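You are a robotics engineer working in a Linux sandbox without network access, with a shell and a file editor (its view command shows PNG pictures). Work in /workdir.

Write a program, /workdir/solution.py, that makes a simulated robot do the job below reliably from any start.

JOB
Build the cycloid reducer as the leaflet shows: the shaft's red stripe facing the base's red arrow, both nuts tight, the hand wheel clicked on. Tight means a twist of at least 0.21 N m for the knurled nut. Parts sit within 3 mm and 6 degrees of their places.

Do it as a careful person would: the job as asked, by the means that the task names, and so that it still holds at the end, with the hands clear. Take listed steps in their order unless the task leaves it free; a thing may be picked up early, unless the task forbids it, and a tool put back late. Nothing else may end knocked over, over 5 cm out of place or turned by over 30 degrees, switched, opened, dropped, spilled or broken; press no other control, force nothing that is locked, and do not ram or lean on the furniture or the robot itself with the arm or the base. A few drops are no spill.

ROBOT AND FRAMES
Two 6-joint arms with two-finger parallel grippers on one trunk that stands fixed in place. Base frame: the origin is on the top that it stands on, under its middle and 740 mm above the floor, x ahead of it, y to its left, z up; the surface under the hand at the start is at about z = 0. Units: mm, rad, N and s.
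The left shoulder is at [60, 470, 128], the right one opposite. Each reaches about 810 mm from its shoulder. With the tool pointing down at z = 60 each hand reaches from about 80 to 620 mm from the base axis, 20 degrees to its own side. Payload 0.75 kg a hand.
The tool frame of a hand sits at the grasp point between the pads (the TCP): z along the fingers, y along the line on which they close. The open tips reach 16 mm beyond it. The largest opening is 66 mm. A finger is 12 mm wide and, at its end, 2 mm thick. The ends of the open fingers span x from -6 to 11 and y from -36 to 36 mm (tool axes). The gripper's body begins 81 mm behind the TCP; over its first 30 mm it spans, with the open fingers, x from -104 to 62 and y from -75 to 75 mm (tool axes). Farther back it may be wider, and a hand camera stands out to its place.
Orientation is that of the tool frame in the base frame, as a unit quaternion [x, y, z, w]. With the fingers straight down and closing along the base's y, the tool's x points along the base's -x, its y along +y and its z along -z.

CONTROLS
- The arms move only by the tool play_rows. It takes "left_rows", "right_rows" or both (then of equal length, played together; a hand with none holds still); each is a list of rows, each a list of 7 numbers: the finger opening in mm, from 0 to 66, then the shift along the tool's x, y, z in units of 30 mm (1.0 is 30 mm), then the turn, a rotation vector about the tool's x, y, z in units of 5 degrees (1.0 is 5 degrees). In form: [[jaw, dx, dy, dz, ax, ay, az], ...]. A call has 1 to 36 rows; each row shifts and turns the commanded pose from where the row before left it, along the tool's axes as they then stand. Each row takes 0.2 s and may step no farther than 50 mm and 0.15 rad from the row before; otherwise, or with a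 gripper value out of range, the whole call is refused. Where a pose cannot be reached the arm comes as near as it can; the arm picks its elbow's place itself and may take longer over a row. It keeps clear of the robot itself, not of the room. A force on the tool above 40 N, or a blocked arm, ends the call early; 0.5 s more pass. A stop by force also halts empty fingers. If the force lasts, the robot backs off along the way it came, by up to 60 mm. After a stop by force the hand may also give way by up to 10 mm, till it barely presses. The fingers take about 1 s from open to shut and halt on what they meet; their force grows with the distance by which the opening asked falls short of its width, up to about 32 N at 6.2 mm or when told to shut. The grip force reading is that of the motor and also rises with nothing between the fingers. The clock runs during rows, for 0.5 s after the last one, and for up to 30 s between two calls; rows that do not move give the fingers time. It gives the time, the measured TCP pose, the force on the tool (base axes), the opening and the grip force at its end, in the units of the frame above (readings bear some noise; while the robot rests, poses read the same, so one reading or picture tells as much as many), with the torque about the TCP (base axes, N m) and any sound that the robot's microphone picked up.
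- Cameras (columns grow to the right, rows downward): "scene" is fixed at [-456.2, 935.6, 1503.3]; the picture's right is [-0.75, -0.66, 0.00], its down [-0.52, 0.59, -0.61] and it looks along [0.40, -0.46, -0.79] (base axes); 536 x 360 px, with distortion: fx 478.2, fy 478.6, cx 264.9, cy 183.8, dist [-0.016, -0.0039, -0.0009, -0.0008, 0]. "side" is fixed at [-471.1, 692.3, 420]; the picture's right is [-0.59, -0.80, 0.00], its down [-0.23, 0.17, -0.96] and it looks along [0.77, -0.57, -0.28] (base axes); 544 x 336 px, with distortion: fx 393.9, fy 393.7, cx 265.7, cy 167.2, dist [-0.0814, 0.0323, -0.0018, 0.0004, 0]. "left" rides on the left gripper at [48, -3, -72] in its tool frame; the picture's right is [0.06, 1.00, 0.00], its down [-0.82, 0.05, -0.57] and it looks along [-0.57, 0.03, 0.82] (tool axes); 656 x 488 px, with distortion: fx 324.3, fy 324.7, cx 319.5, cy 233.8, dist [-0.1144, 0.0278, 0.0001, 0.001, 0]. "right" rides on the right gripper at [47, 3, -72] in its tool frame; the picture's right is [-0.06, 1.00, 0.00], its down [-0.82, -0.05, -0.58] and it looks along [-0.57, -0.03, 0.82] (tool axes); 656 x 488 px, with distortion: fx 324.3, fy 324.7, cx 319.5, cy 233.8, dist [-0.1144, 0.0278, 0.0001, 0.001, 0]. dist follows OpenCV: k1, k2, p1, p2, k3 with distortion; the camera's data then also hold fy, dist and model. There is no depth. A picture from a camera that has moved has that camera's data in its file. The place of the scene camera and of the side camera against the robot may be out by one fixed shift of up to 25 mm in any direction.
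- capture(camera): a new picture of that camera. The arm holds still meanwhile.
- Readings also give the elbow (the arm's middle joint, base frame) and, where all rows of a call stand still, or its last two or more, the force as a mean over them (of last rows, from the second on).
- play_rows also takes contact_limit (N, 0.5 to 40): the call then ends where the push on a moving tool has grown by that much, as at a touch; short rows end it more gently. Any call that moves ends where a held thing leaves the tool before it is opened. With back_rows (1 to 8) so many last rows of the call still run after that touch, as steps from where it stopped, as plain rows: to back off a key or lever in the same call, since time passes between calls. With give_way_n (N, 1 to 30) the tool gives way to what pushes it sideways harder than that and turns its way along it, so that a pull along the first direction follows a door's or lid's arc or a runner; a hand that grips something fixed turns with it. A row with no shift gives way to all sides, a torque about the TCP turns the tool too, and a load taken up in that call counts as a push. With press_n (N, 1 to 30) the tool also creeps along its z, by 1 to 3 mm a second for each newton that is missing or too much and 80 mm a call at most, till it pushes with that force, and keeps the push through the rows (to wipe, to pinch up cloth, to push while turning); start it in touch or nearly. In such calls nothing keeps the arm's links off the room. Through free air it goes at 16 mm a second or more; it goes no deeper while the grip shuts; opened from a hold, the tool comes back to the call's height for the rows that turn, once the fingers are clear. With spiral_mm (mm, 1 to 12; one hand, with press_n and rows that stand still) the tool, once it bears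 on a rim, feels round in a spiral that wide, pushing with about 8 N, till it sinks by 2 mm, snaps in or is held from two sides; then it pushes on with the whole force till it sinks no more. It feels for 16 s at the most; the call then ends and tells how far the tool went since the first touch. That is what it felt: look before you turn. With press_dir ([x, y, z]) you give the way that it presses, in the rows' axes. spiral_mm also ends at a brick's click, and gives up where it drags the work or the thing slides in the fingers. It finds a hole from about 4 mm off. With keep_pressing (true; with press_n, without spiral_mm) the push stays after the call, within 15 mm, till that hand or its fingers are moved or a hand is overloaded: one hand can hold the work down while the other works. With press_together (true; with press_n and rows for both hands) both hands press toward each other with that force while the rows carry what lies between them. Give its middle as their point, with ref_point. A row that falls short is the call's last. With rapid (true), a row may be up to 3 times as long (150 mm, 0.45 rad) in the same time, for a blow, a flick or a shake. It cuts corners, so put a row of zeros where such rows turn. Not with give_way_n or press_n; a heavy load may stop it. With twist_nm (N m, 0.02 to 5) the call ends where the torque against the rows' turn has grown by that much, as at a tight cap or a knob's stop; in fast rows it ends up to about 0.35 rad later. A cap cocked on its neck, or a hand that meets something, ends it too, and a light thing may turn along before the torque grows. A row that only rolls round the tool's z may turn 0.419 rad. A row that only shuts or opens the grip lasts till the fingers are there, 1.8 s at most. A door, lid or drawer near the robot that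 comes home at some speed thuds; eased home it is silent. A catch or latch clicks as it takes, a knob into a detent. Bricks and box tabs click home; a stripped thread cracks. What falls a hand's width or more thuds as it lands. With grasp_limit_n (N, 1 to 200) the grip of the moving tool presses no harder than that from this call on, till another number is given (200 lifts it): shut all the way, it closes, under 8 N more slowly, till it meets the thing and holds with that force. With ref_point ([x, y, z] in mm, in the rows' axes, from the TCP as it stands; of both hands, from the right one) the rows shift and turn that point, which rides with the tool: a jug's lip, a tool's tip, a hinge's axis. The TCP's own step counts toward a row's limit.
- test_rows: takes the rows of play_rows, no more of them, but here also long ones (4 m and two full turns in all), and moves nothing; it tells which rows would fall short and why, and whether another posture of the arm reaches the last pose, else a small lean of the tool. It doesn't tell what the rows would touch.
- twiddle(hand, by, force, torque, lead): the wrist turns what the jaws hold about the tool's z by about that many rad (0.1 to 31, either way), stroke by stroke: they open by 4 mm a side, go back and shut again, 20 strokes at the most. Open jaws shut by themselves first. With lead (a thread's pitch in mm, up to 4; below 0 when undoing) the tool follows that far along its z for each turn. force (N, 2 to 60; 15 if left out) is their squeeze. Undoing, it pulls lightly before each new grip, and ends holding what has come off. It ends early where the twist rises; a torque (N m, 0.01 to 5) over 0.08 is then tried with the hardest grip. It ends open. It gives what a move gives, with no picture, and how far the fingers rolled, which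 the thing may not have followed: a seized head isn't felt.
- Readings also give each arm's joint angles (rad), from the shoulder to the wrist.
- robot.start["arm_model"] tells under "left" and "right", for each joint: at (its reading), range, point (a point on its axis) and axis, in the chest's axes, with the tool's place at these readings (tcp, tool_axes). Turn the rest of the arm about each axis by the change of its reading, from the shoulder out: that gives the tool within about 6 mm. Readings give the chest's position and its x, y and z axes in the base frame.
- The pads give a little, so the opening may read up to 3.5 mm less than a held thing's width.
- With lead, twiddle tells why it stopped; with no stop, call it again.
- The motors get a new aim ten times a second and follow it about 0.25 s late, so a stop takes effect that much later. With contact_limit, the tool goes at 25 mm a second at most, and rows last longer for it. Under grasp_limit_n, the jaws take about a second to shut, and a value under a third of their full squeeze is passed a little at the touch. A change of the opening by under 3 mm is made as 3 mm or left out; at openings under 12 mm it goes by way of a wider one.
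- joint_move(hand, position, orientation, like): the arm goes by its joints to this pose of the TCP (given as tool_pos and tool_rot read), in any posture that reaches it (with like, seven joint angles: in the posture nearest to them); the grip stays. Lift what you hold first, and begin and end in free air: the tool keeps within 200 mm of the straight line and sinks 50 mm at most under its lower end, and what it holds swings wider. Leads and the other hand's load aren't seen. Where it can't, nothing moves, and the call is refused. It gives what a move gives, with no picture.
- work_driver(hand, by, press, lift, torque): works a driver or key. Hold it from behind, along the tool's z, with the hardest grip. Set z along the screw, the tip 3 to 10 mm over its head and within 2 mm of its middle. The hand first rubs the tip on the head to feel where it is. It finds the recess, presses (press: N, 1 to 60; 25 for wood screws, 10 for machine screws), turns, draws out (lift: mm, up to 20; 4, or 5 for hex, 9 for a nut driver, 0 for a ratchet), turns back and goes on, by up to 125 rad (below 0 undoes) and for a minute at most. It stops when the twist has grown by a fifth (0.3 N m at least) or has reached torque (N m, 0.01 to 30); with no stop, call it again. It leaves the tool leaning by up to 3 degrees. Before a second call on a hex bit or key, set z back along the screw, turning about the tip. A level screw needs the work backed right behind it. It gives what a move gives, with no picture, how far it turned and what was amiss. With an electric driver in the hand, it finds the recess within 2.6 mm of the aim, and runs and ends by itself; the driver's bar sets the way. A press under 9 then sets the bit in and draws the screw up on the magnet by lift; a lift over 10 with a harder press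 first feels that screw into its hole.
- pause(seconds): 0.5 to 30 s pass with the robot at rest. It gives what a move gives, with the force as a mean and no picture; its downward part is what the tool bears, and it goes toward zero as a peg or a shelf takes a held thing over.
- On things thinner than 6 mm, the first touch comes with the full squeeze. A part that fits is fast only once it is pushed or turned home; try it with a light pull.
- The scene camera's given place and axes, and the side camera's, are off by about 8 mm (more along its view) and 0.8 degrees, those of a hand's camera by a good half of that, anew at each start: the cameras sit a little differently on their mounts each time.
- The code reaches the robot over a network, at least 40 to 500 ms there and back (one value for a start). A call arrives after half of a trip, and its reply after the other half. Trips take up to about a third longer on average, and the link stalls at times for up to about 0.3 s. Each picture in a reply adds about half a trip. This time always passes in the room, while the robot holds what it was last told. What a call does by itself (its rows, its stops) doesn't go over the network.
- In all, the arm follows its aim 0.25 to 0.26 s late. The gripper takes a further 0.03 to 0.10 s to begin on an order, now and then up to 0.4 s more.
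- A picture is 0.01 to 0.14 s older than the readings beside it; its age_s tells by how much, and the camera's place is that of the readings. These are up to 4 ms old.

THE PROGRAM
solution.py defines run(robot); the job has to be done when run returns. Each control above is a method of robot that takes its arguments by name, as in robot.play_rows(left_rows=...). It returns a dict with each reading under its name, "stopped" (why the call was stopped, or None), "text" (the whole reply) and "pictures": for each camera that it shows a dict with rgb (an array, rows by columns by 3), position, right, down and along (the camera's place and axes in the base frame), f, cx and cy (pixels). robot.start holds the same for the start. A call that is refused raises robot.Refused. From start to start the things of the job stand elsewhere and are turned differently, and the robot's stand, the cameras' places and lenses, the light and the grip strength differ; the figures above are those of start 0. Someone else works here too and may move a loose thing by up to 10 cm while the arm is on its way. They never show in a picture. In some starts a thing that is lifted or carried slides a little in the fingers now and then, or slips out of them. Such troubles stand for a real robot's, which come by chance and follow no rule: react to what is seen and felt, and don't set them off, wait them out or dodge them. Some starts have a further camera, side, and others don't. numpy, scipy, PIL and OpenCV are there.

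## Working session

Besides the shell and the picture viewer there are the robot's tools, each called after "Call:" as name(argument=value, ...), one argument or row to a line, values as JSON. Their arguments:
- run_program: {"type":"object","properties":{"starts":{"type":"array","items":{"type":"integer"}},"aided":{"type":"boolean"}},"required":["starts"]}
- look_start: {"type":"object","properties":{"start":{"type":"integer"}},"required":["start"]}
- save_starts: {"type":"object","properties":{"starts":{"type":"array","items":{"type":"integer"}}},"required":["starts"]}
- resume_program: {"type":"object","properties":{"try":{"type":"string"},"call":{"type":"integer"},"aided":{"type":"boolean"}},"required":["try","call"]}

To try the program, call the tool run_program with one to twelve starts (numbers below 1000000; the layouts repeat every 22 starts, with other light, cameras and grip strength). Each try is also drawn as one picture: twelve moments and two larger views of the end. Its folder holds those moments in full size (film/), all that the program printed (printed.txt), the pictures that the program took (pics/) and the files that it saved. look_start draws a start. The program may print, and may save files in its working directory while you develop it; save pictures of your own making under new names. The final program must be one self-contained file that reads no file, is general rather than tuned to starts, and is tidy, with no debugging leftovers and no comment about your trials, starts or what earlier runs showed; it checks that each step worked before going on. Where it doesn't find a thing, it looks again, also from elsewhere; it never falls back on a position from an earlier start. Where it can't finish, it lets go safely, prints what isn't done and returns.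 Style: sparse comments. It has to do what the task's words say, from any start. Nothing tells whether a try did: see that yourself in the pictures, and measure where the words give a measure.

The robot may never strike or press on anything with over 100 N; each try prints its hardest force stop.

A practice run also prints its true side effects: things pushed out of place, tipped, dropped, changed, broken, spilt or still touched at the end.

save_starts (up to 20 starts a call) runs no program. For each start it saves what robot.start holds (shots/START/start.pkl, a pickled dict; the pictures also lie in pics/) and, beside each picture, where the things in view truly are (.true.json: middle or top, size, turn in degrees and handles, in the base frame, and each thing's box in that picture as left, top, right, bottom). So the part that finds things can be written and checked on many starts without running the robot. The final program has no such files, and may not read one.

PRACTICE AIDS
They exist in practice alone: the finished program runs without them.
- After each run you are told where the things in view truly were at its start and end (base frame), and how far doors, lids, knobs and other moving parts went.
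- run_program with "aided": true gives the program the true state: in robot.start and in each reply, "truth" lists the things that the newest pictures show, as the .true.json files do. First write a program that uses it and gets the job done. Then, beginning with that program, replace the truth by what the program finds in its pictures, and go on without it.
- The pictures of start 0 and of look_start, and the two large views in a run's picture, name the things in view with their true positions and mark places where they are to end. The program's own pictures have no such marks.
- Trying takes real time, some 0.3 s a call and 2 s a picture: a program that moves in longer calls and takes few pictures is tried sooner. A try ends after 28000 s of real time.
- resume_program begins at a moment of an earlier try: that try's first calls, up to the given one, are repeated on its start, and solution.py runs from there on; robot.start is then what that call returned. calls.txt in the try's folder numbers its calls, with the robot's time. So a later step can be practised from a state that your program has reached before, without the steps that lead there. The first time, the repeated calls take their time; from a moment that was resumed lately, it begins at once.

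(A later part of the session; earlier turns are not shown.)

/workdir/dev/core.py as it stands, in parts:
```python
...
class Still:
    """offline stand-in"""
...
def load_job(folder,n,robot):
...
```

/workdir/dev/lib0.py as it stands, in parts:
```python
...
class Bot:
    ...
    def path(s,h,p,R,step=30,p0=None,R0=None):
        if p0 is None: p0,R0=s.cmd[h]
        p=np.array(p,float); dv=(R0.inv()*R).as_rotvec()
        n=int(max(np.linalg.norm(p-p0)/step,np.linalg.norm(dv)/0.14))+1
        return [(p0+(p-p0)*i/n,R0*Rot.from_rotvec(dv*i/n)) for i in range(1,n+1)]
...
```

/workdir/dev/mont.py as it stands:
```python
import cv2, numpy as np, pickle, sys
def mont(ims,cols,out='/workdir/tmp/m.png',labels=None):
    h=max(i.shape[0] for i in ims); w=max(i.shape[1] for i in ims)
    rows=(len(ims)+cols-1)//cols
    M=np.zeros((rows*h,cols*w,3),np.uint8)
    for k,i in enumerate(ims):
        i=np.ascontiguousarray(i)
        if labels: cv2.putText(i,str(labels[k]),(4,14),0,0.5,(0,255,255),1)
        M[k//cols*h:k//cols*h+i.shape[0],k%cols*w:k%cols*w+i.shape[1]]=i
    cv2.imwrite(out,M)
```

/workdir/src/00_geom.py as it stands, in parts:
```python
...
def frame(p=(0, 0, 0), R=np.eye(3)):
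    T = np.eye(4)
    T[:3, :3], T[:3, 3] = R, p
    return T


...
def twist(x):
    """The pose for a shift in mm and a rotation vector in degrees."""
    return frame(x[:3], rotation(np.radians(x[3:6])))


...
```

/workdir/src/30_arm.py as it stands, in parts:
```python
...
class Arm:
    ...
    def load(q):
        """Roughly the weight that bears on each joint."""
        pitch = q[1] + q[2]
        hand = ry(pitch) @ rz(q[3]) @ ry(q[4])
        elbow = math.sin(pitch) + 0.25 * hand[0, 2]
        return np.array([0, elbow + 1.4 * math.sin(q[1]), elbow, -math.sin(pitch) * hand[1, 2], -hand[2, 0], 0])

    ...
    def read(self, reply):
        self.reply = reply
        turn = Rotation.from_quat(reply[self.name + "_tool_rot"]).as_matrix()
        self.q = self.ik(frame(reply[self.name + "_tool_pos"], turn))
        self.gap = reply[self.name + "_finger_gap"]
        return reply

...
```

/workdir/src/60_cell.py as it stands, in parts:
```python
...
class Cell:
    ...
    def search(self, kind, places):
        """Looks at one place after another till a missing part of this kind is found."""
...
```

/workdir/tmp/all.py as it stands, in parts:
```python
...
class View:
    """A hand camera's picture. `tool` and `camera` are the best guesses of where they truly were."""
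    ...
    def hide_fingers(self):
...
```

```bash
cd /workdir; sed -n '/pick nut/,$p' runs/013_start61/notes.txt | grep -v -E "== state|  base" | sed -E 's/(left|right)_(force|wrist_torque|mean force): \[[^]]*\] \| //g; s/(left|right) joints allow[^|]*//' | cut -c1-250 | head -70; python3 - <<'E'
import pickle,glob,collections
for s in (49,61,65):
    L=pickle.load(open(f'/workdir/runs/013_start{s}/log.pkl','rb'))['log']
    for i,l in enumerate(L):
        ex={k:v for k,v in l['r'].items() if not k.startswith(('left','right','chest','time','text','pictures','truth')) and v is not None}
        if ex: print(s,i+1,l['name'],ex)
L=pickle.load(open(f'/workdir/runs/013_start49/log.pkl','rb'))['log']
for i in (573,575,577,608,610): print(i,L[i-1]['r']['right_joint angles'],L[i-1]['r']['right_tool_pos'],L[i-1]['r']['right_finger_gap'])
E
```

```text
[490] pick nut right [30.  0.] off [-0.28  0.22  0.96] score 0.76
[495]   miss [ 0.33  1.04 -0.27  0.1   0.12 -0.18] gap 27.0 force 20.3
[497]   held [ 0.94 -0.03 -0.8  -0.18 -0.38  0.  ] 0.78 50
[497]   foot [-2.25  1.66 98.13] [-7.1, -9.9, -6.8]
[505]   lined up [-2.33  0.62 92.9 ] cost 3.5
[507]   held [ 0.18 -0.02  0.28  0.04  3.64  0.  ] 0.78 51
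[507]   foot [ 0.05 -1.5  90.68] [-5.0, -7.4, -5.9]
[511]   held [-0.09 -0.01  0.11  0.05  0.35  0.  ] 0.78 51
[511]   foot [-0.56  0.47 85.65] [0.3, 0.8, 0.3]
[513]   first turn time_s: 1165.9 | 
[514]   held [ 0.7  -0.08 -0.74 -0.13 -1.6   0.  ] 0.8 49
[514]   foot [ 0.95 -0.43 82.24] [-1.9, -1.8, -4.5]
[515]   twiddle the arm has no room for the strokes time_s: 1204.3 | fingers rolled: 0.96 | strokes: 4 | stopped: the arm has no room for the strokes
[516]   held [-1.62 -0.05 -3.25  0.02  4.53  0.  ] 0.71 51
[516]   foot [-1.42 -0.54 77.99] [-4.2, -3.9, 0.3]
[521] pick nut right [60.  0.] off [-0.23  0.19  0.97] score 0.83
[529]   miss [ 0.55 -0.49  0.39 -0.08 -0.13  0.  ] gap 26.5 force 20.2
[531]   held [ 1.11  0.13 -1.18 -0.07 -0.56  0.  ] 0.73 49
[531]   foot [ 3.31 -0.46 96.83] [-3.1, -5.2, -7.7]
[535]   lined up [ 0.12 -0.18 90.93] cost 4.8
[537]   held [ 0.22  0.    0.25 -0.07  3.72  0.  ] 0.76 49
[537]   foot [-1.06 -0.87 87.87] [8.8, 11.1, -0.4]
[546]   held [ 0.41 -0.01  1.32 -0.09  4.16  0.  ] 0.65 49
[546]   foot [ 1.24 -1.77 87.76] [3.1, 1.2, 9.1]
[548]   first turn time_s: 1279.8 | 
[549]   held [-0.13  0.    0.16 -0.2   0.46  0.  ] 0.69 49
[549]   foot [-1.93 -0.23 84.69] [6.2, 9.7, 2.9]
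[550]   twiddle the arm has no room for the strokes time_s: 1311.4 | fingers rolled: 0.052 | strokes: 3 | stopped: the arm has no room for the strokes
[551]   held [-2.22  0.2  -2.03  0.02  2.1   0.  ] 0.56 48
[551]   foot [-2.93  1.22 82.2 ] [0.2, -0.7, -0.2]
[556]   shaft 0.11 [ 0.39 -0.14  0.28  0.    0.    0.11] 0.9 50 base 0.58
[556] relay 0.23 1000.0 [160.  40.]
[559] pick wheel left [330.   0.] off [ 0.7   1.27 -1.05] score 0.56
[564]   miss [-0.79  0.4   0.1   0.18  0.37 -0.17] gap 36.7 force 20.3
[566]   held [ 0.02  0.15 -0.62 -0.16  0.49  0.  ] 0.61 70
[567]   set down [-1.18  0.65 -1.26]
[572]   shaft -2.48 [ 0.33 -0.15  0.23  0.    0.   -2.48] 0.82 50 base 0.57
[574] pick wheel right [75.  0.] off [-0.09  0.04 -0.28] score 0.56
[582]   miss [0.63 0.47 0.41 0.17 0.19 0.13] gap 36.4 force 19.5
[584]   held [-0.74  0.24  0.43 -0.02 -6.21  0.  ] 0.51 69
[584]   foot [  0.34  -1.59 116.3 ] [-2.4, -1.8, -2.9]
[590]   lined up [ -0.26  -0.09 107.04] cost 0.0
[591]   press 100 True time_s: 1410.2 | 
[592]   held [ 0.15  0.33  0.33  0.01 -2.17  0.  ] 0.55 69
[592]   foot [ 0.18 -0.94 99.02] [2.6, 2.7, 0.2]
[593]   press 94 True time_s: 1414.2 | 
[594]   held [ 0.37 -0.23 -0.78 -0.07 -1.54  0.  ] 0.57 69
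[594]   foot [-1.49  0.41 97.35] [-1.8, -1.3, -0.3]
[595]   press 88 True time_s: 1417.9 | 
[596]   held [ 0.21 -0.06 -0.4   0.   -1.16  0.  ] 0.54 69
[596]   foot [-2.25  1.7  96.81] [2.9, 3.0, 6.7]
[597]   press 82 True time_s: 1421.9 | 
[598]   held [ 1.11 -0.2   1.23 -0.01  3.27  0.  ] 0.54 69
[598]   foot [ 1.01 -0.59 91.97] [-5.4, -10.2, 4.4]
[599]   press 76 True time_s: 1426.5 | 
[600]   held [-0.03 -0.07 -0.28 -0.09  3.61  0.  ] 0.54 67
[600]   foot [ 0.05  0.04 91.56] [3.5, 4.9, 18.0]
[601]   press 70 True time_s: 1430.8 | 
[602]   held [ 0.21  0.39 -0.94 -0.15  4.22  0.  ] 0.54 68
[602]   foot [-0.87  0.05 90.16] [-3.9, -7.5, 18.7]
49 5 capture {'taken': ''}
49 7 capture {'taken': ''}
49 9 capture {'taken': ''}
49 11 capture {'taken': ''}
49 13 capture {'taken': ''}
49 15 capture {'taken': ''}
49 17 capture {'taken': ''}
49 20 capture {'taken': ''}
49 22 capture {'taken': ''}
49 24 capture {'taken': ''}
49 26 capture {'taken': ''}
49 28 capture {'taken': ''}
49 30 capture {'taken': ''}
49 32 capture {'taken': ''}
49 35 capture {'taken': ''}
49 40 capture {'taken': ''}
49 46 capture {'taken': ''}
49 52 capture {'taken': ''}
49 54 capture {'taken': ''}
49 56 capture {'taken': ''}
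49 58 capture {'taken': ''}
49 61 capture {'taken': ''}
49 63 capture {'taken': ''}
49 65 capture {'taken': ''}
49 67 capture {'taken': ''}
49 69 capture {'taken': ''}
49 71 capture {'taken': ''}
49 73 capture {'taken': ''}
49 75 capture {'taken': ''}
49 78 capture {'taken': ''}
49 80 capture {'taken': ''}
49 82 capture {'taken': ''}
49 84 capture {'taken': ''}
49 86 capture {'taken': ''}
49 88 capture {'taken': ''}
49 90 capture {'taken': ''}
49 93 capture {'taken': ''}
49 95 capture {'taken': ''}
49 97 capture {'taken': ''}
49 99 capture {'taken': ''}
49 102 capture {'taken': ''}
49 104 capture {'taken': ''}
49 106 capture {'taken': ''}
49 108 capture {'taken': ''}
49 110 capture {'taken': ''}
49 112 capture {'taken': ''}
49 114 capture {'taken': ''}
49 116 capture {'taken': ''}
49 119 capture {'taken': ''}
49 121 capture {'taken': ''}
49 129 capture {'taken': ''}
49 139 capture {'taken': ''}
49 141 capture {'taken': ''}
49 143 capture {'taken': ''}
49 149 capture {'taken': ''}
49 151 capture {'taken': ''}
49 159 capture {'taken': ''}
49 169 capture {'taken': ''}
49 171 capture {'taken': ''}
49 175 capture {'taken': ''}
49 181 capture {'taken': ''}
49 191 capture {'taken': ''}
49 193 capture {'taken': ''}
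49 198 capture {'taken': ''}
49 209 capture {'taken': ''}
49 219 capture {'taken': ''}
49 221 capture {'taken': ''}
49 223 capture {'taken': ''}
49 228 capture {'taken': ''}
49 234 capture {'taken': ''}
49 244 capture {'taken': ''}
49 246 capture {'taken': ''}
49 250 capture {'taken': ''}
49 257 capture {'taken': ''}
49 265 capture {'taken': ''}
49 267 capture {'taken': ''}
49 271 capture {'taken': ''}
49 280 capture {'taken': ''}
49 289 capture {'taken': ''}
49 291 capture {'taken': ''}
49 295 capture {'taken': ''}
49 300 capture {'taken': ''}
49 303 capture {'taken': ''}
49 305 capture {'taken': ''}
49 309 capture {'taken': ''}
49 316 capture {'taken': ''}
49 326 capture {'taken': ''}
49 328 capture {'taken': ''}
49 332 capture {'taken': ''}
49 343 capture {'taken': ''}
49 347 capture {'taken': ''}
49 353 capture {'taken': ''}
49 355 capture {'taken': ''}
49 359 capture {'taken': ''}
49 362 capture {'taken': ''}
49 367 capture {'taken': ''}
49 372 capture {'taken': ''}
49 382 capture {'taken': ''}
49 384 capture {'taken': ''}
49 386 capture {'taken': ''}
49 391 capture {'taken': ''}
49 396 capture {'taken': ''}
49 402 capture {'taken': ''}
49 404 capture {'taken': ''}
49 413 capture {'taken': ''}
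49 415 capture {'taken': ''}
49 420 capture {'taken': ''}
49 432 capture {'taken': ''}
49 442 capture {'taken': ''}
49 444 capture {'taken': ''}
49 449 capture {'taken': ''}
49 456 capture {'taken': ''}
49 462 capture {'taken': ''}
49 472 capture {'taken': ''}
49 474 capture {'taken': ''}
49 483 capture {'taken': ''}
49 485 capture {'taken': ''}
49 495 capture {'taken': ''}
49 497 capture {'taken': ''}
49 507 capture {'taken': ''}
49 509 capture {'taken': ''}
49 513 capture {'taken': ''}
49 521 capture {'taken': ''}
49 524 capture {'taken': ''}
49 526 capture {'taken': ''}
49 528 capture {'taken': ''}
49 537 capture {'taken': ''}
49 539 capture {'taken': ''}
49 543 capture {'taken': ''}
49 545 capture {'taken': ''}
49 549 capture {'taken': ''}
49 554 capture {'taken': ''}
49 564 capture {'taken': ''}
49 571 capture {'taken': ''}
49 574 capture {'taken': ''}
49 575 twiddle {'fingers rolled': 2.827, 'strokes': 4}
49 576 capture {'taken': ''}
49 577 twiddle {'stopped': 'the twist at the wrist rose to the torque asked for', 'fingers rolled': 0.524, 'strokes': 2}
49 578 capture {'taken': ''}
49 581 play_rows {'stopped': 'stopped in row 5 (right hand): the held thing left the tool; the commanded pose is now the measured one', 'stopped in row 5 (right hand)': 'the held thing left the tool; the commanded pose is now the measured one'}
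49 584 capture {'taken': ''}
49 592 capture {'taken': ''}
49 597 capture {'taken': ''}
49 606 capture {'taken': ''}
49 609 capture {'taken': ''}
49 610 twiddle {'stopped': 'the arm has no room for the strokes', 'fingers rolled': 0.052, 'strokes': 3}
49 611 capture {'taken': ''}
49 616 capture {'taken': ''}
49 619 capture {'taken': ''}
49 627 capture {'taken': ''}
49 637 capture {'taken': ''}
49 639 capture {'taken': ''}
49 641 capture {'taken': ''}
49 643 capture {'taken': ''}
49 645 capture {'taken': ''}
49 647 capture {'taken': ''}
61 5 capture {'taken': ''}
61 7 capture {'taken': ''}
61 9 capture {'taken': ''}
61 11 capture {'taken': ''}
61 13 capture {'taken': ''}
61 15 capture {'taken': ''}
61 17 capture {'taken': ''}
61 20 capture {'taken': ''}
61 22 capture {'taken': ''}
61 24 capture {'taken': ''}
61 26 capture {'taken': ''}
61 28 capture {'taken': ''}
61 30 capture {'taken': ''}
61 32 capture {'taken': ''}
61 34 capture {'taken': ''}
61 39 capture {'taken': ''}
61 46 capture {'taken': ''}
61 51 capture {'taken': ''}
61 58 capture {'taken': ''}
61 67 capture {'taken': ''}
61 69 capture {'taken': ''}
61 77 capture {'taken': ''}
61 79 capture {'taken': ''}
61 81 capture {'taken': ''}
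61 87 capture {'taken': ''}
61 89 capture {'taken': ''}
61 102 capture {'taken': ''}
61 104 capture {'taken': ''}
61 110 capture {'taken': ''}
61 115 capture {'taken': ''}
61 117 capture {'taken': ''}
61 121 capture {'taken': ''}
61 128 capture {'taken': ''}
61 134 capture {'taken': ''}
61 136 capture {'taken': ''}
61 140 capture {'taken': ''}
61 147 capture {'taken': ''}
61 151 capture {'taken': ''}
61 153 capture {'taken': ''}
61 157 capture {'taken': ''}
61 164 capture {'taken': ''}
61 171 capture {'taken': ''}
61 173 capture {'taken': ''}
61 177 capture {'taken': ''}
61 182 capture {'taken': ''}
61 187 capture {'taken': ''}
61 189 capture {'taken': ''}
61 193 capture {'taken': ''}
61 202 capture {'taken': ''}
61 212 capture {'taken': ''}
61 214 capture {'taken': ''}
61 218 capture {'taken': ''}
61 220 capture {'taken': ''}
61 222 capture {'taken': ''}
61 228 capture {'taken': ''}
61 233 capture {'taken': ''}
61 235 capture {'taken': ''}
61 239 capture {'taken': ''}
61 246 capture {'taken': ''}
61 251 capture {'taken': ''}
61 260 capture {'taken': ''}
61 270 capture {'taken': ''}
61 272 capture {'taken': ''}
61 281 capture {'taken': ''}
61 283 capture {'taken': ''}
61 288 capture {'taken': ''}
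61 295 capture {'taken': ''}
61 303 capture {'taken': ''}
61 306 capture {'taken': ''}
61 308 capture {'taken': ''}
61 313 capture {'taken': ''}
61 316 capture {'taken': ''}
61 325 capture {'taken': ''}
61 330 capture {'taken': ''}
61 339 capture {'taken': ''}
61 349 capture {'taken': ''}
61 359 capture {'taken': ''}
61 361 capture {'taken': ''}
61 363 capture {'taken': ''}
61 368 capture {'taken': ''}
61 379 capture {'taken': ''}
61 386 capture {'taken': ''}
61 388 capture {'taken': ''}
61 393 capture {'taken': ''}
61 402 capture {'taken': ''}
61 408 capture {'taken': ''}
61 410 capture {'taken': ''}
61 412 capture {'taken': ''}
61 417 capture {'taken': ''}
61 424 capture {'taken': ''}
61 430 capture {'taken': ''}
61 440 capture {'taken': ''}
61 442 capture {'taken': ''}
61 447 capture {'taken': ''}
61 455 capture {'taken': ''}
61 461 capture {'taken': ''}
61 472 capture {'taken': ''}
61 482 capture {'taken': ''}
61 484 capture {'taken': ''}
61 486 capture {'taken': ''}
61 490 capture {'taken': ''}
61 497 capture {'taken': ''}
61 507 capture {'taken': ''}
61 511 capture {'taken': ''}
61 514 capture {'taken': ''}
61 515 twiddle {'stopped': 'the arm has no room for the strokes', 'fingers rolled': 0.96, 'strokes': 4}
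61 516 capture {'taken': ''}
61 521 capture {'taken': ''}
61 531 capture {'taken': ''}
61 537 capture {'taken': ''}
61 546 capture {'taken': ''}
61 549 capture {'taken': ''}
61 550 twiddle {'stopped': 'the arm has no room for the strokes', 'fingers rolled': 0.052, 'strokes': 3}
61 551 capture {'taken': ''}
61 556 capture {'taken': ''}
61 559 capture {'taken': ''}
61 566 capture {'taken': ''}
61 572 capture {'taken': ''}
61 574 capture {'taken': ''}
61 584 capture {'taken': ''}
61 592 capture {'taken': ''}
61 594 capture {'taken': ''}
61 596 capture {'taken': ''}
61 598 capture {'taken': ''}
61 600 capture {'taken': ''}
61 602 capture {'taken': ''}
65 5 capture {'taken': ''}
65 7 capture {'taken': ''}
65 9 capture {'taken': ''}
65 11 capture {'taken': ''}
65 13 capture {'taken': ''}
65 15 capture {'taken': ''}
65 17 capture {'taken': ''}
65 20 capture {'taken': ''}
65 22 capture {'taken': ''}
65 24 capture {'taken': ''}
65 26 capture {'taken': ''}
65 28 capture {'taken': ''}
65 30 capture {'taken': ''}
65 32 capture {'taken': ''}
65 34 capture {'taken': ''}
65 36 capture {'taken': ''}
65 38 capture {'taken': ''}
65 45 capture {'taken': ''}
65 55 capture {'taken': ''}
65 57 capture {'taken': ''}
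65 64 capture {'taken': ''}
65 66 capture {'taken': ''}
65 68 capture {'taken': ''}
65 73 capture {'taken': ''}
65 80 play_rows {'stopped': 'stopped in row 5 (left hand): the held thing left the tool; the commanded pose is now the measured one', 'stopped in row 5 (left hand)': 'the held thing left the tool; the commanded pose is now the measured one'}
65 84 capture {'taken': ''}
65 86 capture {'taken': ''}
65 92 capture {'taken': ''}
65 101 capture {'taken': ''}
65 103 capture {'taken': ''}
65 108 capture {'taken': ''}
65 110 capture {'taken': ''}
65 120 capture {'taken': ''}
65 125 capture {'taken': ''}
65 127 capture {'taken': ''}
65 131 capture {'taken': ''}
65 140 capture {'taken': ''}
65 150 capture {'taken': ''}
65 152 capture {'taken': ''}
65 156 capture {'taken': ''}
65 163 capture {'taken': ''}
65 171 capture {'taken': ''}
65 173 capture {'taken': ''}
65 175 capture {'taken': ''}
65 179 capture {'taken': ''}
65 186 capture {'taken': ''}
65 196 capture {'taken': ''}
65 198 capture {'taken': ''}
65 202 capture {'taken': ''}
65 214 capture {'taken': ''}
65 220 capture {'taken': ''}
65 222 capture {'taken': ''}
65 226 capture {'taken': ''}
65 233 capture {'taken': ''}
65 237 capture {'taken': ''}
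65 239 capture {'taken': ''}
65 243 capture {'taken': ''}
65 256 capture {'taken': ''}
65 266 capture {'taken': ''}
65 268 capture {'taken': ''}
65 272 capture {'taken': ''}
65 278 capture {'taken': ''}
65 288 capture {'taken': ''}
65 290 capture {'taken': ''}
65 294 capture {'taken': ''}
65 301 capture {'taken': ''}
65 305 capture {'taken': ''}
65 310 capture {'taken': ''}
65 312 capture {'taken': ''}
65 316 capture {'taken': ''}
65 318 capture {'taken': ''}
65 327 capture {'taken': ''}
65 330 capture {'taken': ''}
65 341 capture {'taken': ''}
65 348 capture {'taken': ''}
65 358 capture {'taken': ''}
65 360 capture {'taken': ''}
65 362 capture {'taken': ''}
65 364 capture {'taken': ''}
65 368 capture {'taken': ''}
65 380 capture {'taken': ''}
65 388 capture {'taken': ''}
65 390 capture {'taken': ''}
65 392 capture {'taken': ''}
65 398 capture {'taken': ''}
65 408 play_rows {'stopped': 'stopped in row 5 (right hand): the held thing left the tool; the commanded pose is now the measured one', 'stopped in row 5 (right hand)': 'the held thing left the tool; the commanded pose is now the measured one'}
65 414 capture {'taken': ''}
65 418 capture {'taken': ''}
65 429 capture {'taken': ''}
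65 438 capture {'taken': ''}
65 440 capture {'taken': ''}
65 444 capture {'taken': ''}
65 451 play_rows {'stopped': 'stopped in row 5 (right hand): the held thing left the tool; the commanded pose is now the measured one', 'stopped in row 5 (right hand)': 'the held thing left the tool; the commanded pose is now the measured one'}
65 455 capture {'taken': ''}
65 457 capture {'taken': ''}
65 459 capture {'taken': ''}
65 461 capture {'taken': ''}
65 463 capture {'taken': ''}
65 465 capture {'taken': ''}
65 467 capture {'taken': ''}
65 469 capture {'taken': ''}
65 471 capture {'taken': ''}
65 474 capture {'taken': ''}
65 476 capture {'taken': ''}
65 478 capture {'taken': ''}
65 480 capture {'taken': ''}
65 482 capture {'taken': ''}
65 484 capture {'taken': ''}
65 486 capture {'taken': ''}
65 488 capture {'taken': ''}
573 [1.1, 0.098, 0.0, 1.88, -0.023, 1.168, 2.637] [228.9, -148.1, 102.6] 26.2
575 [1.084, 0.131, 0.0, 1.901, 0.002, 1.114, 2.85] [231.0, -146.1, 84.6] 65.5
577 [1.093, 0.131, 0.0, 1.902, -0.005, 1.126, 2.613] [227.7, -148.0, 83.9] 62.3
608 [1.258, 0.513, 0.0, 1.253, 0.012, 1.311, 2.588] [213.1, 12.2, 102.9] 26.2
610 [1.248, 0.51, 0.0, 1.281, 0.033, 1.285, 3.06] [213.5, 10.3, 96.3] 26.6
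```

View /workdir/runs/013_start49/film.png

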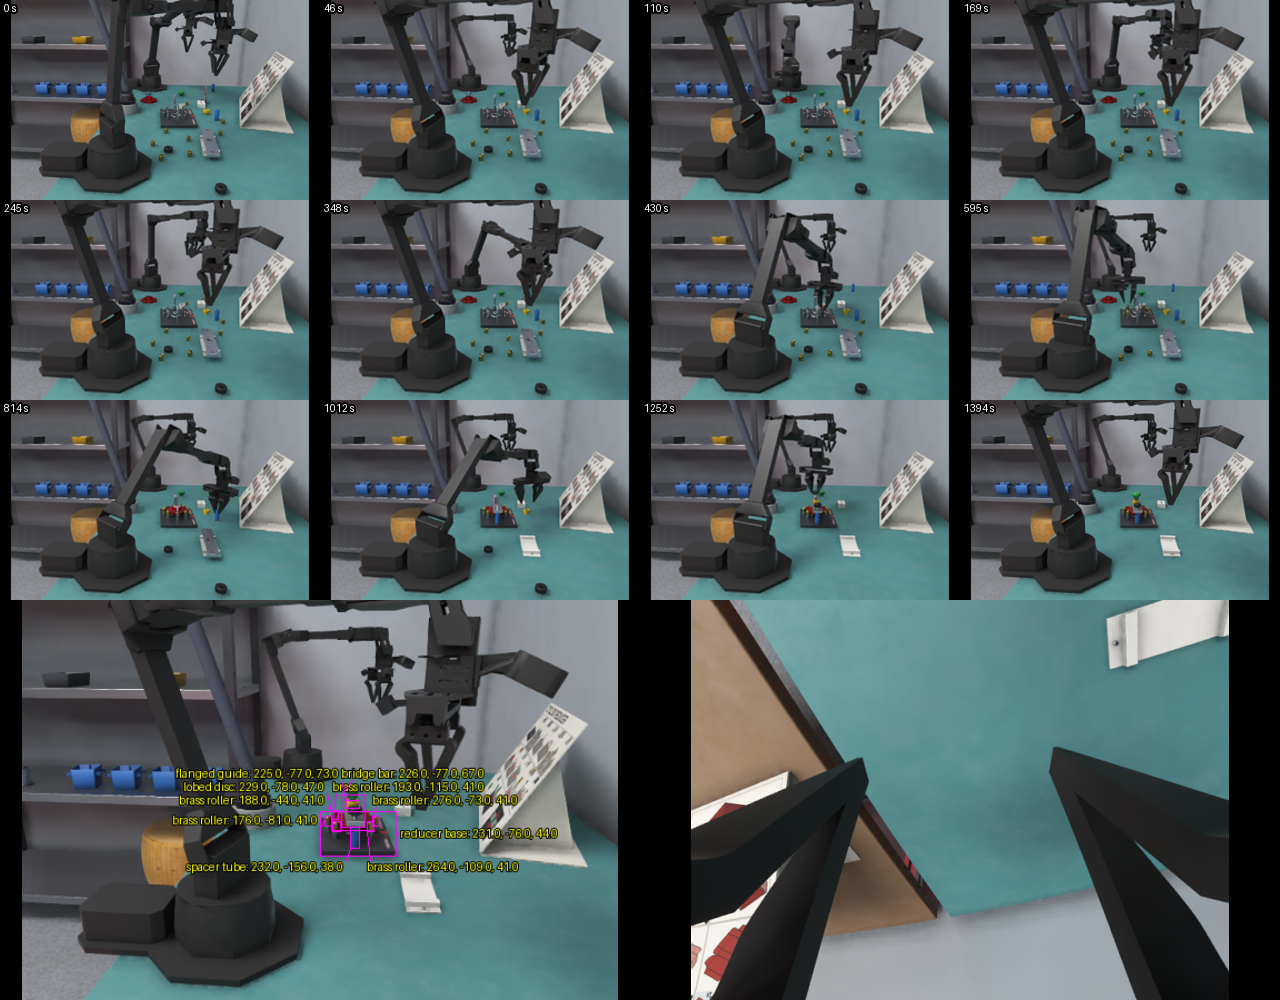

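```bash
cd /workdir; cat >> dev/core.py <<'E'
_LOGS={}
def log_of(folder):
    if folder not in _LOGS: _LOGS.clear(); _LOGS[folder]=pickle.load(open(folder+'/log.pkl','rb'))
    return _LOGS[folder]
def crop(folder,n,box=(228,120,200,200),k=1.6,gamma=0.6):
    d=log_of(folder); l=d['log'][n-1-d.get('base',0)]; im=list(l['r']['pictures'].values())[0]['rgb'][:,:,::-1]; x,y,w,h=box
    im=cv2.resize((255*(im[y:y+h,x:x+w]/255.)**gamma).astype(np.uint8),None,fx=k,fy=k,interpolation=cv2.INTER_CUBIC)
    cv2.putText(im,f'{folder[-2:]}:{n}',(4,14),0,0.5,(0,255,255),1); return im
def view_at(folder,n):
    """job as it stood before call n, and that call's view"""
    d=log_of(folder); b=d.get('base',0)
    m=max(k for k in (int(re.search(r'job(\d+)',f)[1]) for f in glob.glob(folder+'/job*.pkl')) if k<n or k==32)
    job=load_job(folder,m,None)
    for l in d['log'][:n-b][::-1]:
        if 'left_tool_pos' in l['r']:
            for a in job.arms: a.read(l['r'])
            break
    l=d['log'][n-1-b]; h=l['kw']['camera']; arm=[a for a in job.arms if a.name==h][0]
    v=View(arm,l['r']['pictures'][h]).hide_fingers(); v.truth=l['r'].get('truth',[]); return job,v
E
cat > tmp/p.py <<'E'
import sys; sys.path.insert(0,'/workdir/dev')
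from core import *
B=(198,60,260,260)
ims=[crop('runs/013_start49',n,B,1.25) for n in (554,564,571,574,576,578,592,597,606,609,611,616)]
ims+=[crop('runs/013_start61',n,B,1.25) for n in (511,514,516)]
mont(ims,5)
E
python3 tmp/p.py
```

```text
(no output)
```

View /workdir/tmp/m.png

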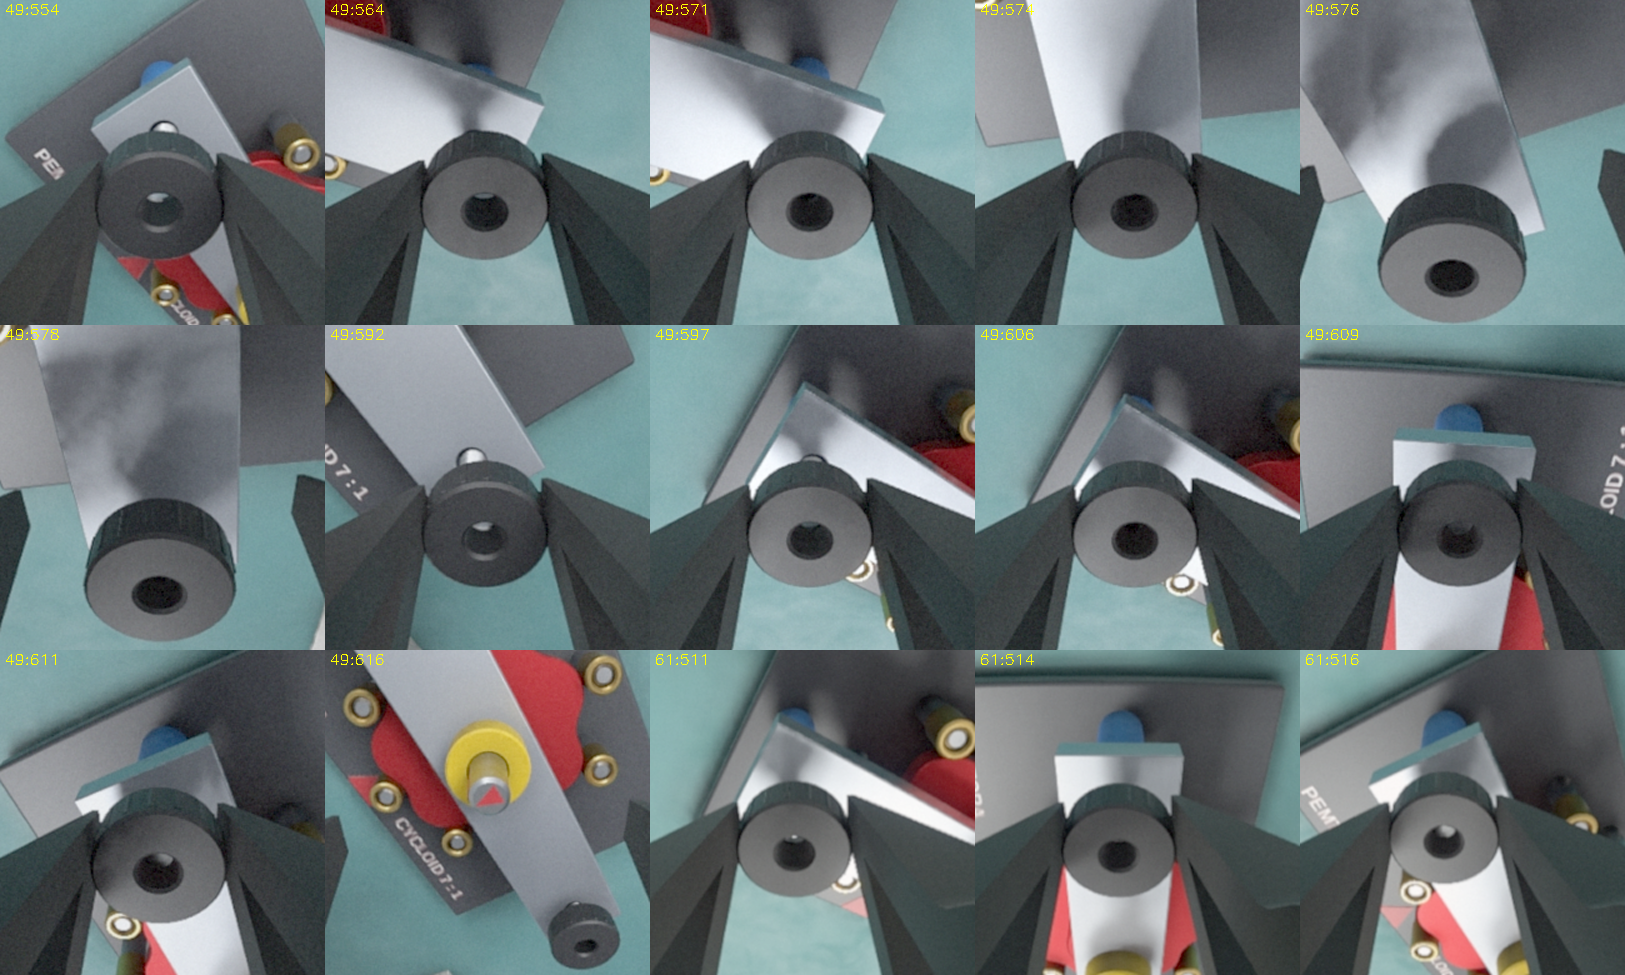

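```bash
cd /workdir; cat >> dev/core.py <<'E'
def joints_of(folder):
    """per play_rows call: number, hand, commanded joint path, measured joints, reply"""
    d=log_of(folder); A={h:Arm(Still(d['start']),h) for h in('left','right')}; cmd={}; out=[]
    for i,l in enumerate(d['log']):
        r=l['r']
        if l['name']=='joint_move':
            h=l['kw']['hand']; cmd[h]=frame(l['kw']['position'],Rotation.from_quat(l['kw']['orientation']).as_matrix()); A[h].read(r)
        elif l['name']=='play_rows':
            h='left' if 'left_rows' in l['kw'] else 'right'; a=A[h]; P=[]; q0=a.q.copy(); a.read(r)
            if h not in cmd: continue
            for row in l['kw'][h+'_rows']:
                cmd[h]=cmd[h]@twist(np.r_[np.array(row[1:4])*30,np.array(row[4:])*5]); P.append(a.ik(cmd[h]))
            out.append(dict(n=i+1+d.get('base',0),h=h,P=np.array(P),q0=q0,q=a.q.copy(),r=r,tag=l['tag'],arm=a))
            if r['stopped'] or 'out of reach' in r['text']: del cmd[h]
        elif l['name']=='twiddle': cmd.pop(l['kw']['hand'],None)
    return out
E
cat > tmp/p.py <<'E'
import sys; sys.path.insert(0,'/workdir/dev')
from core import *
np.set_printoptions(precision=1,suppress=True,linewidth=200,formatter={'float':lambda x:f'{x:5.1f}'})
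for f,a,b in (('49',555,562),('49',628,635),('61',498,505),('44',47,52)):
    J=[j for j in joints_of('runs/013_start'+f) if a<=j['n']<=b]; ref=J[-1]['q']
    print(f,ref,J[0]['arm'].load(ref))
    for j in J: print(j['n'],'pull',(j['P'][-2]-ref)*1e3,'rest',(j['P'][-1]-ref)*1e3,'q',(j['q']-ref)*1e3,round(j['r']['time_s'],1))
E
python3 tmp/p.py
```

```text
49 [  1.1   0.2   1.7   0.0   1.1  -0.1] [  0.0   1.3   0.9  -0.0   0.0   0.0]
555 pull [  1.8   0.1   2.0  -3.8  -5.1   3.2] rest [  5.1 -18.8  -5.6  -4.7   0.6   6.3] q [ -1.1  -5.8   3.1  -7.8   2.1   1.9] 1083.2
556 pull [  8.3   0.1 -13.1  -3.8   0.6   6.3] rest [  5.1 -18.8  -5.6  -4.7   0.6   6.3] q [ -1.9  -1.0  -2.3  -4.8   3.5  -0.0] 1084.5
557 pull [ 10.2   1.7  -5.6  -2.7  -5.1   9.3] rest [  6.0 -18.0  -5.4  -4.2   0.6   6.3] q [ -2.3  -0.1  -1.8  -2.7   5.6  -1.2] 1086.0
558 pull [ 12.3   2.8  -5.4  -4.2  -7.5  11.1] rest [  7.1 -17.5  -5.4  -4.3  -0.6   7.2] q [  0.2  -0.4  -0.6  -4.8   1.1  -0.7] 1087.5
559 pull [ 13.0   4.0 -12.9  -2.9  -0.6  12.5] rest [  7.4 -16.9  -5.4  -4.3  -0.5   7.9] q [  1.8   6.3  -6.6  -6.9   1.4   1.8] 1088.9
560 pull [  7.4 -37.7   2.0  -0.5  -0.5   7.9] rest [  7.2 -18.2  -4.0  -3.1  -0.5   7.9] q [  0.8  -1.8   1.6  -4.0  -2.4  -0.4] 1090.3
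561 pull [  7.2   1.3 -10.1   0.0   6.2  12.6] rest [  7.2 -17.2  -5.1  -2.8  -0.5   7.9] q [  0.9  -0.1  -0.2  -4.9   0.5   2.8] 1091.6
562 pull [  7.2   2.4 -11.1   1.2   6.8   3.2] rest [  7.2 -16.7  -5.6  -2.2  -0.2   7.6] q [  0.0   0.0   0.0   0.0   0.0   0.0] 1093.0
49 [ -1.3   0.9   0.7  -0.0   1.4  -0.1] [  0.0   2.1   1.0   0.0   0.2   0.0]
628 pull [  0.2 -41.7 -16.1   6.9  -7.9  -3.8] rest [ -0.6 -16.1 -24.6   6.6  -0.6  -5.7] q [ -0.5 -17.7  27.1   3.2 -22.5  -2.1] 1356.0
629 pull [  1.4   9.5 -33.1   6.4   6.7  -3.8] rest [ -0.6 -16.1 -24.6   6.6  -0.6  -5.7] q [ -2.8  -3.6   7.1   3.3  -3.8  -2.9] 1357.4
630 pull [  3.5  12.2 -37.1   5.7  10.7  -1.9] rest [  0.5 -14.7 -26.6   6.3   1.4  -4.7] q [ -2.1   2.1  -0.6   2.1  -0.3  -5.0] 1358.8
631 pull [  5.1 -41.7 -41.1   6.3  12.6   1.2] rest [  1.3 -15.1 -28.6   6.3   2.4  -3.2] q [ -2.3 -11.2  -5.7   3.3   0.8  -4.3] 1360.2
632 pull [  6.9  11.5 -44.2   5.8  13.9   3.9] rest [  2.2 -13.1 -30.2   6.3   3.0  -1.8] q [  1.3   2.8 -13.8   2.6   7.9  -1.8] 1361.5
633 pull [  2.2 -37.7 -16.1   6.3  -7.9   5.1] rest [  2.0 -13.6 -29.3   6.2   1.5  -1.2] q [ -1.8  -0.7  -2.8   5.2  -2.7   0.7] 1362.9
634 pull [  6.5  10.4 -42.4   5.5  11.0  -1.2] rest [  2.0 -13.2 -31.3   6.2   3.2  -1.3] q [  0.2  -1.4   1.7   4.1  -2.1   0.0] 1364.3
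635 pull [  2.0  11.8 -46.4   4.4  14.0  -1.3] rest [  2.1 -12.5 -33.3   5.6   4.7  -1.3] q [  0.0   0.0   0.0   0.0   0.0   0.0] 1365.7
61 [  1.1   0.7   1.1   0.0   1.4   0.1] [  0.0   1.9   1.0  -0.0  -0.0   0.0]
498 pull [  0.9 -52.2  22.4  -1.9 -11.8 -11.3] rest [ -5.4 -27.0  11.8   0.5  -8.7  -4.2] q [  0.2   4.4  -6.9   0.8  11.4  -4.3] 1129.1
499 pull [-11.8 -52.2  22.4   2.9 -11.8   3.0] rest [ -5.4 -27.0  11.8   0.5  -8.7  -4.2] q [ -5.4   1.2   0.5   1.0   0.1   1.6] 1130.8
500 pull [  0.9 -53.4  26.4   0.5  -5.6  -4.2] rest [ -4.3 -27.7  13.8   0.7  -8.4  -4.4] q [ -0.3  -3.9  11.3   1.9   3.2  -2.4] 1132.6
501 pull [ -9.6  -1.9   1.3   0.7 -11.3   2.6] rest [ -4.7 -26.8  12.8   0.7  -9.1  -4.4] q [ -5.8   7.9  -1.6   2.9   6.1   0.8] 1134.4
502 pull [  0.2 -51.7  24.4  -1.9 -14.4  -4.4] rest [ -3.4 -28.8  14.8   0.7 -10.7  -4.4] q [ -2.2  -2.8   7.1   2.1  -0.8   0.1] 1136.2
503 pull [ -3.4  -5.9  25.0   0.7  -7.0   2.6] rest [ -3.2 -28.2  15.1   0.6 -10.2  -4.4] q [ -1.6   6.7   5.1   3.0   0.5   0.5] 1138.1
504 pull [ -3.2 -50.6  26.7  -2.1 -10.2  -4.4] rest [ -3.2 -30.2  16.0   0.6 -10.1  -4.2] q [ -2.4   1.0   9.0   1.9   0.7  -2.8] 1140.0
505 pull [  0.5 -51.8   5.3   0.6 -10.1   2.9] rest [ -3.2 -30.8  15.7   0.5 -10.1  -4.2] q [  0.0   0.0   0.0   0.0   0.0   0.0] 1141.8
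44 [ -1.1   0.6   1.4   0.0   1.1  -0.1] [  0.0   1.7   0.9  -0.0  -0.0   0.0]
47 pull [ -1.9 -47.6 -26.5  -2.7  19.6   2.1] rest [  1.2 -26.8 -19.2  -0.0  16.0   2.2] q [ -1.5  -7.6 -14.6  -1.1  19.5  -0.1] 132.4
48 pull [  4.2  -6.0 -11.9   2.7  12.4   4.4] rest [  1.8 -26.2 -18.4   0.7  15.1   2.2] q [  2.9  -2.2  -7.8   2.2  13.8   2.5] 134.0
49 pull [ -0.5 -46.5 -24.9   0.7  17.8  -0.1] rest [  1.2 -27.3 -19.7   0.5  15.9   1.9] q [  2.5  -6.0 -11.4  -1.7  18.9   3.0] 135.4
50 pull [ -1.5 -27.3 -19.7   2.2  14.0  -0.9] rest [  0.7 -27.3 -19.8   0.5  15.1   1.4] q [  1.2  -6.4 -11.4  -0.5  17.7   1.1] 136.8
51 pull [  0.7 -27.3 -19.8   3.3  13.1   1.4] rest [  0.6 -27.3 -19.8   1.0  14.7   1.6] q [  1.0  -6.3 -12.6  -0.5  18.9   1.0] 138.2
52 pull [  0.6   6.7  -1.8   4.5 -15.9   1.6] rest [  0.6 -12.4  -7.2   1.6 -13.6   1.5] q [  0.0   0.0   0.0   0.0   0.0   0.0] 140.3
```

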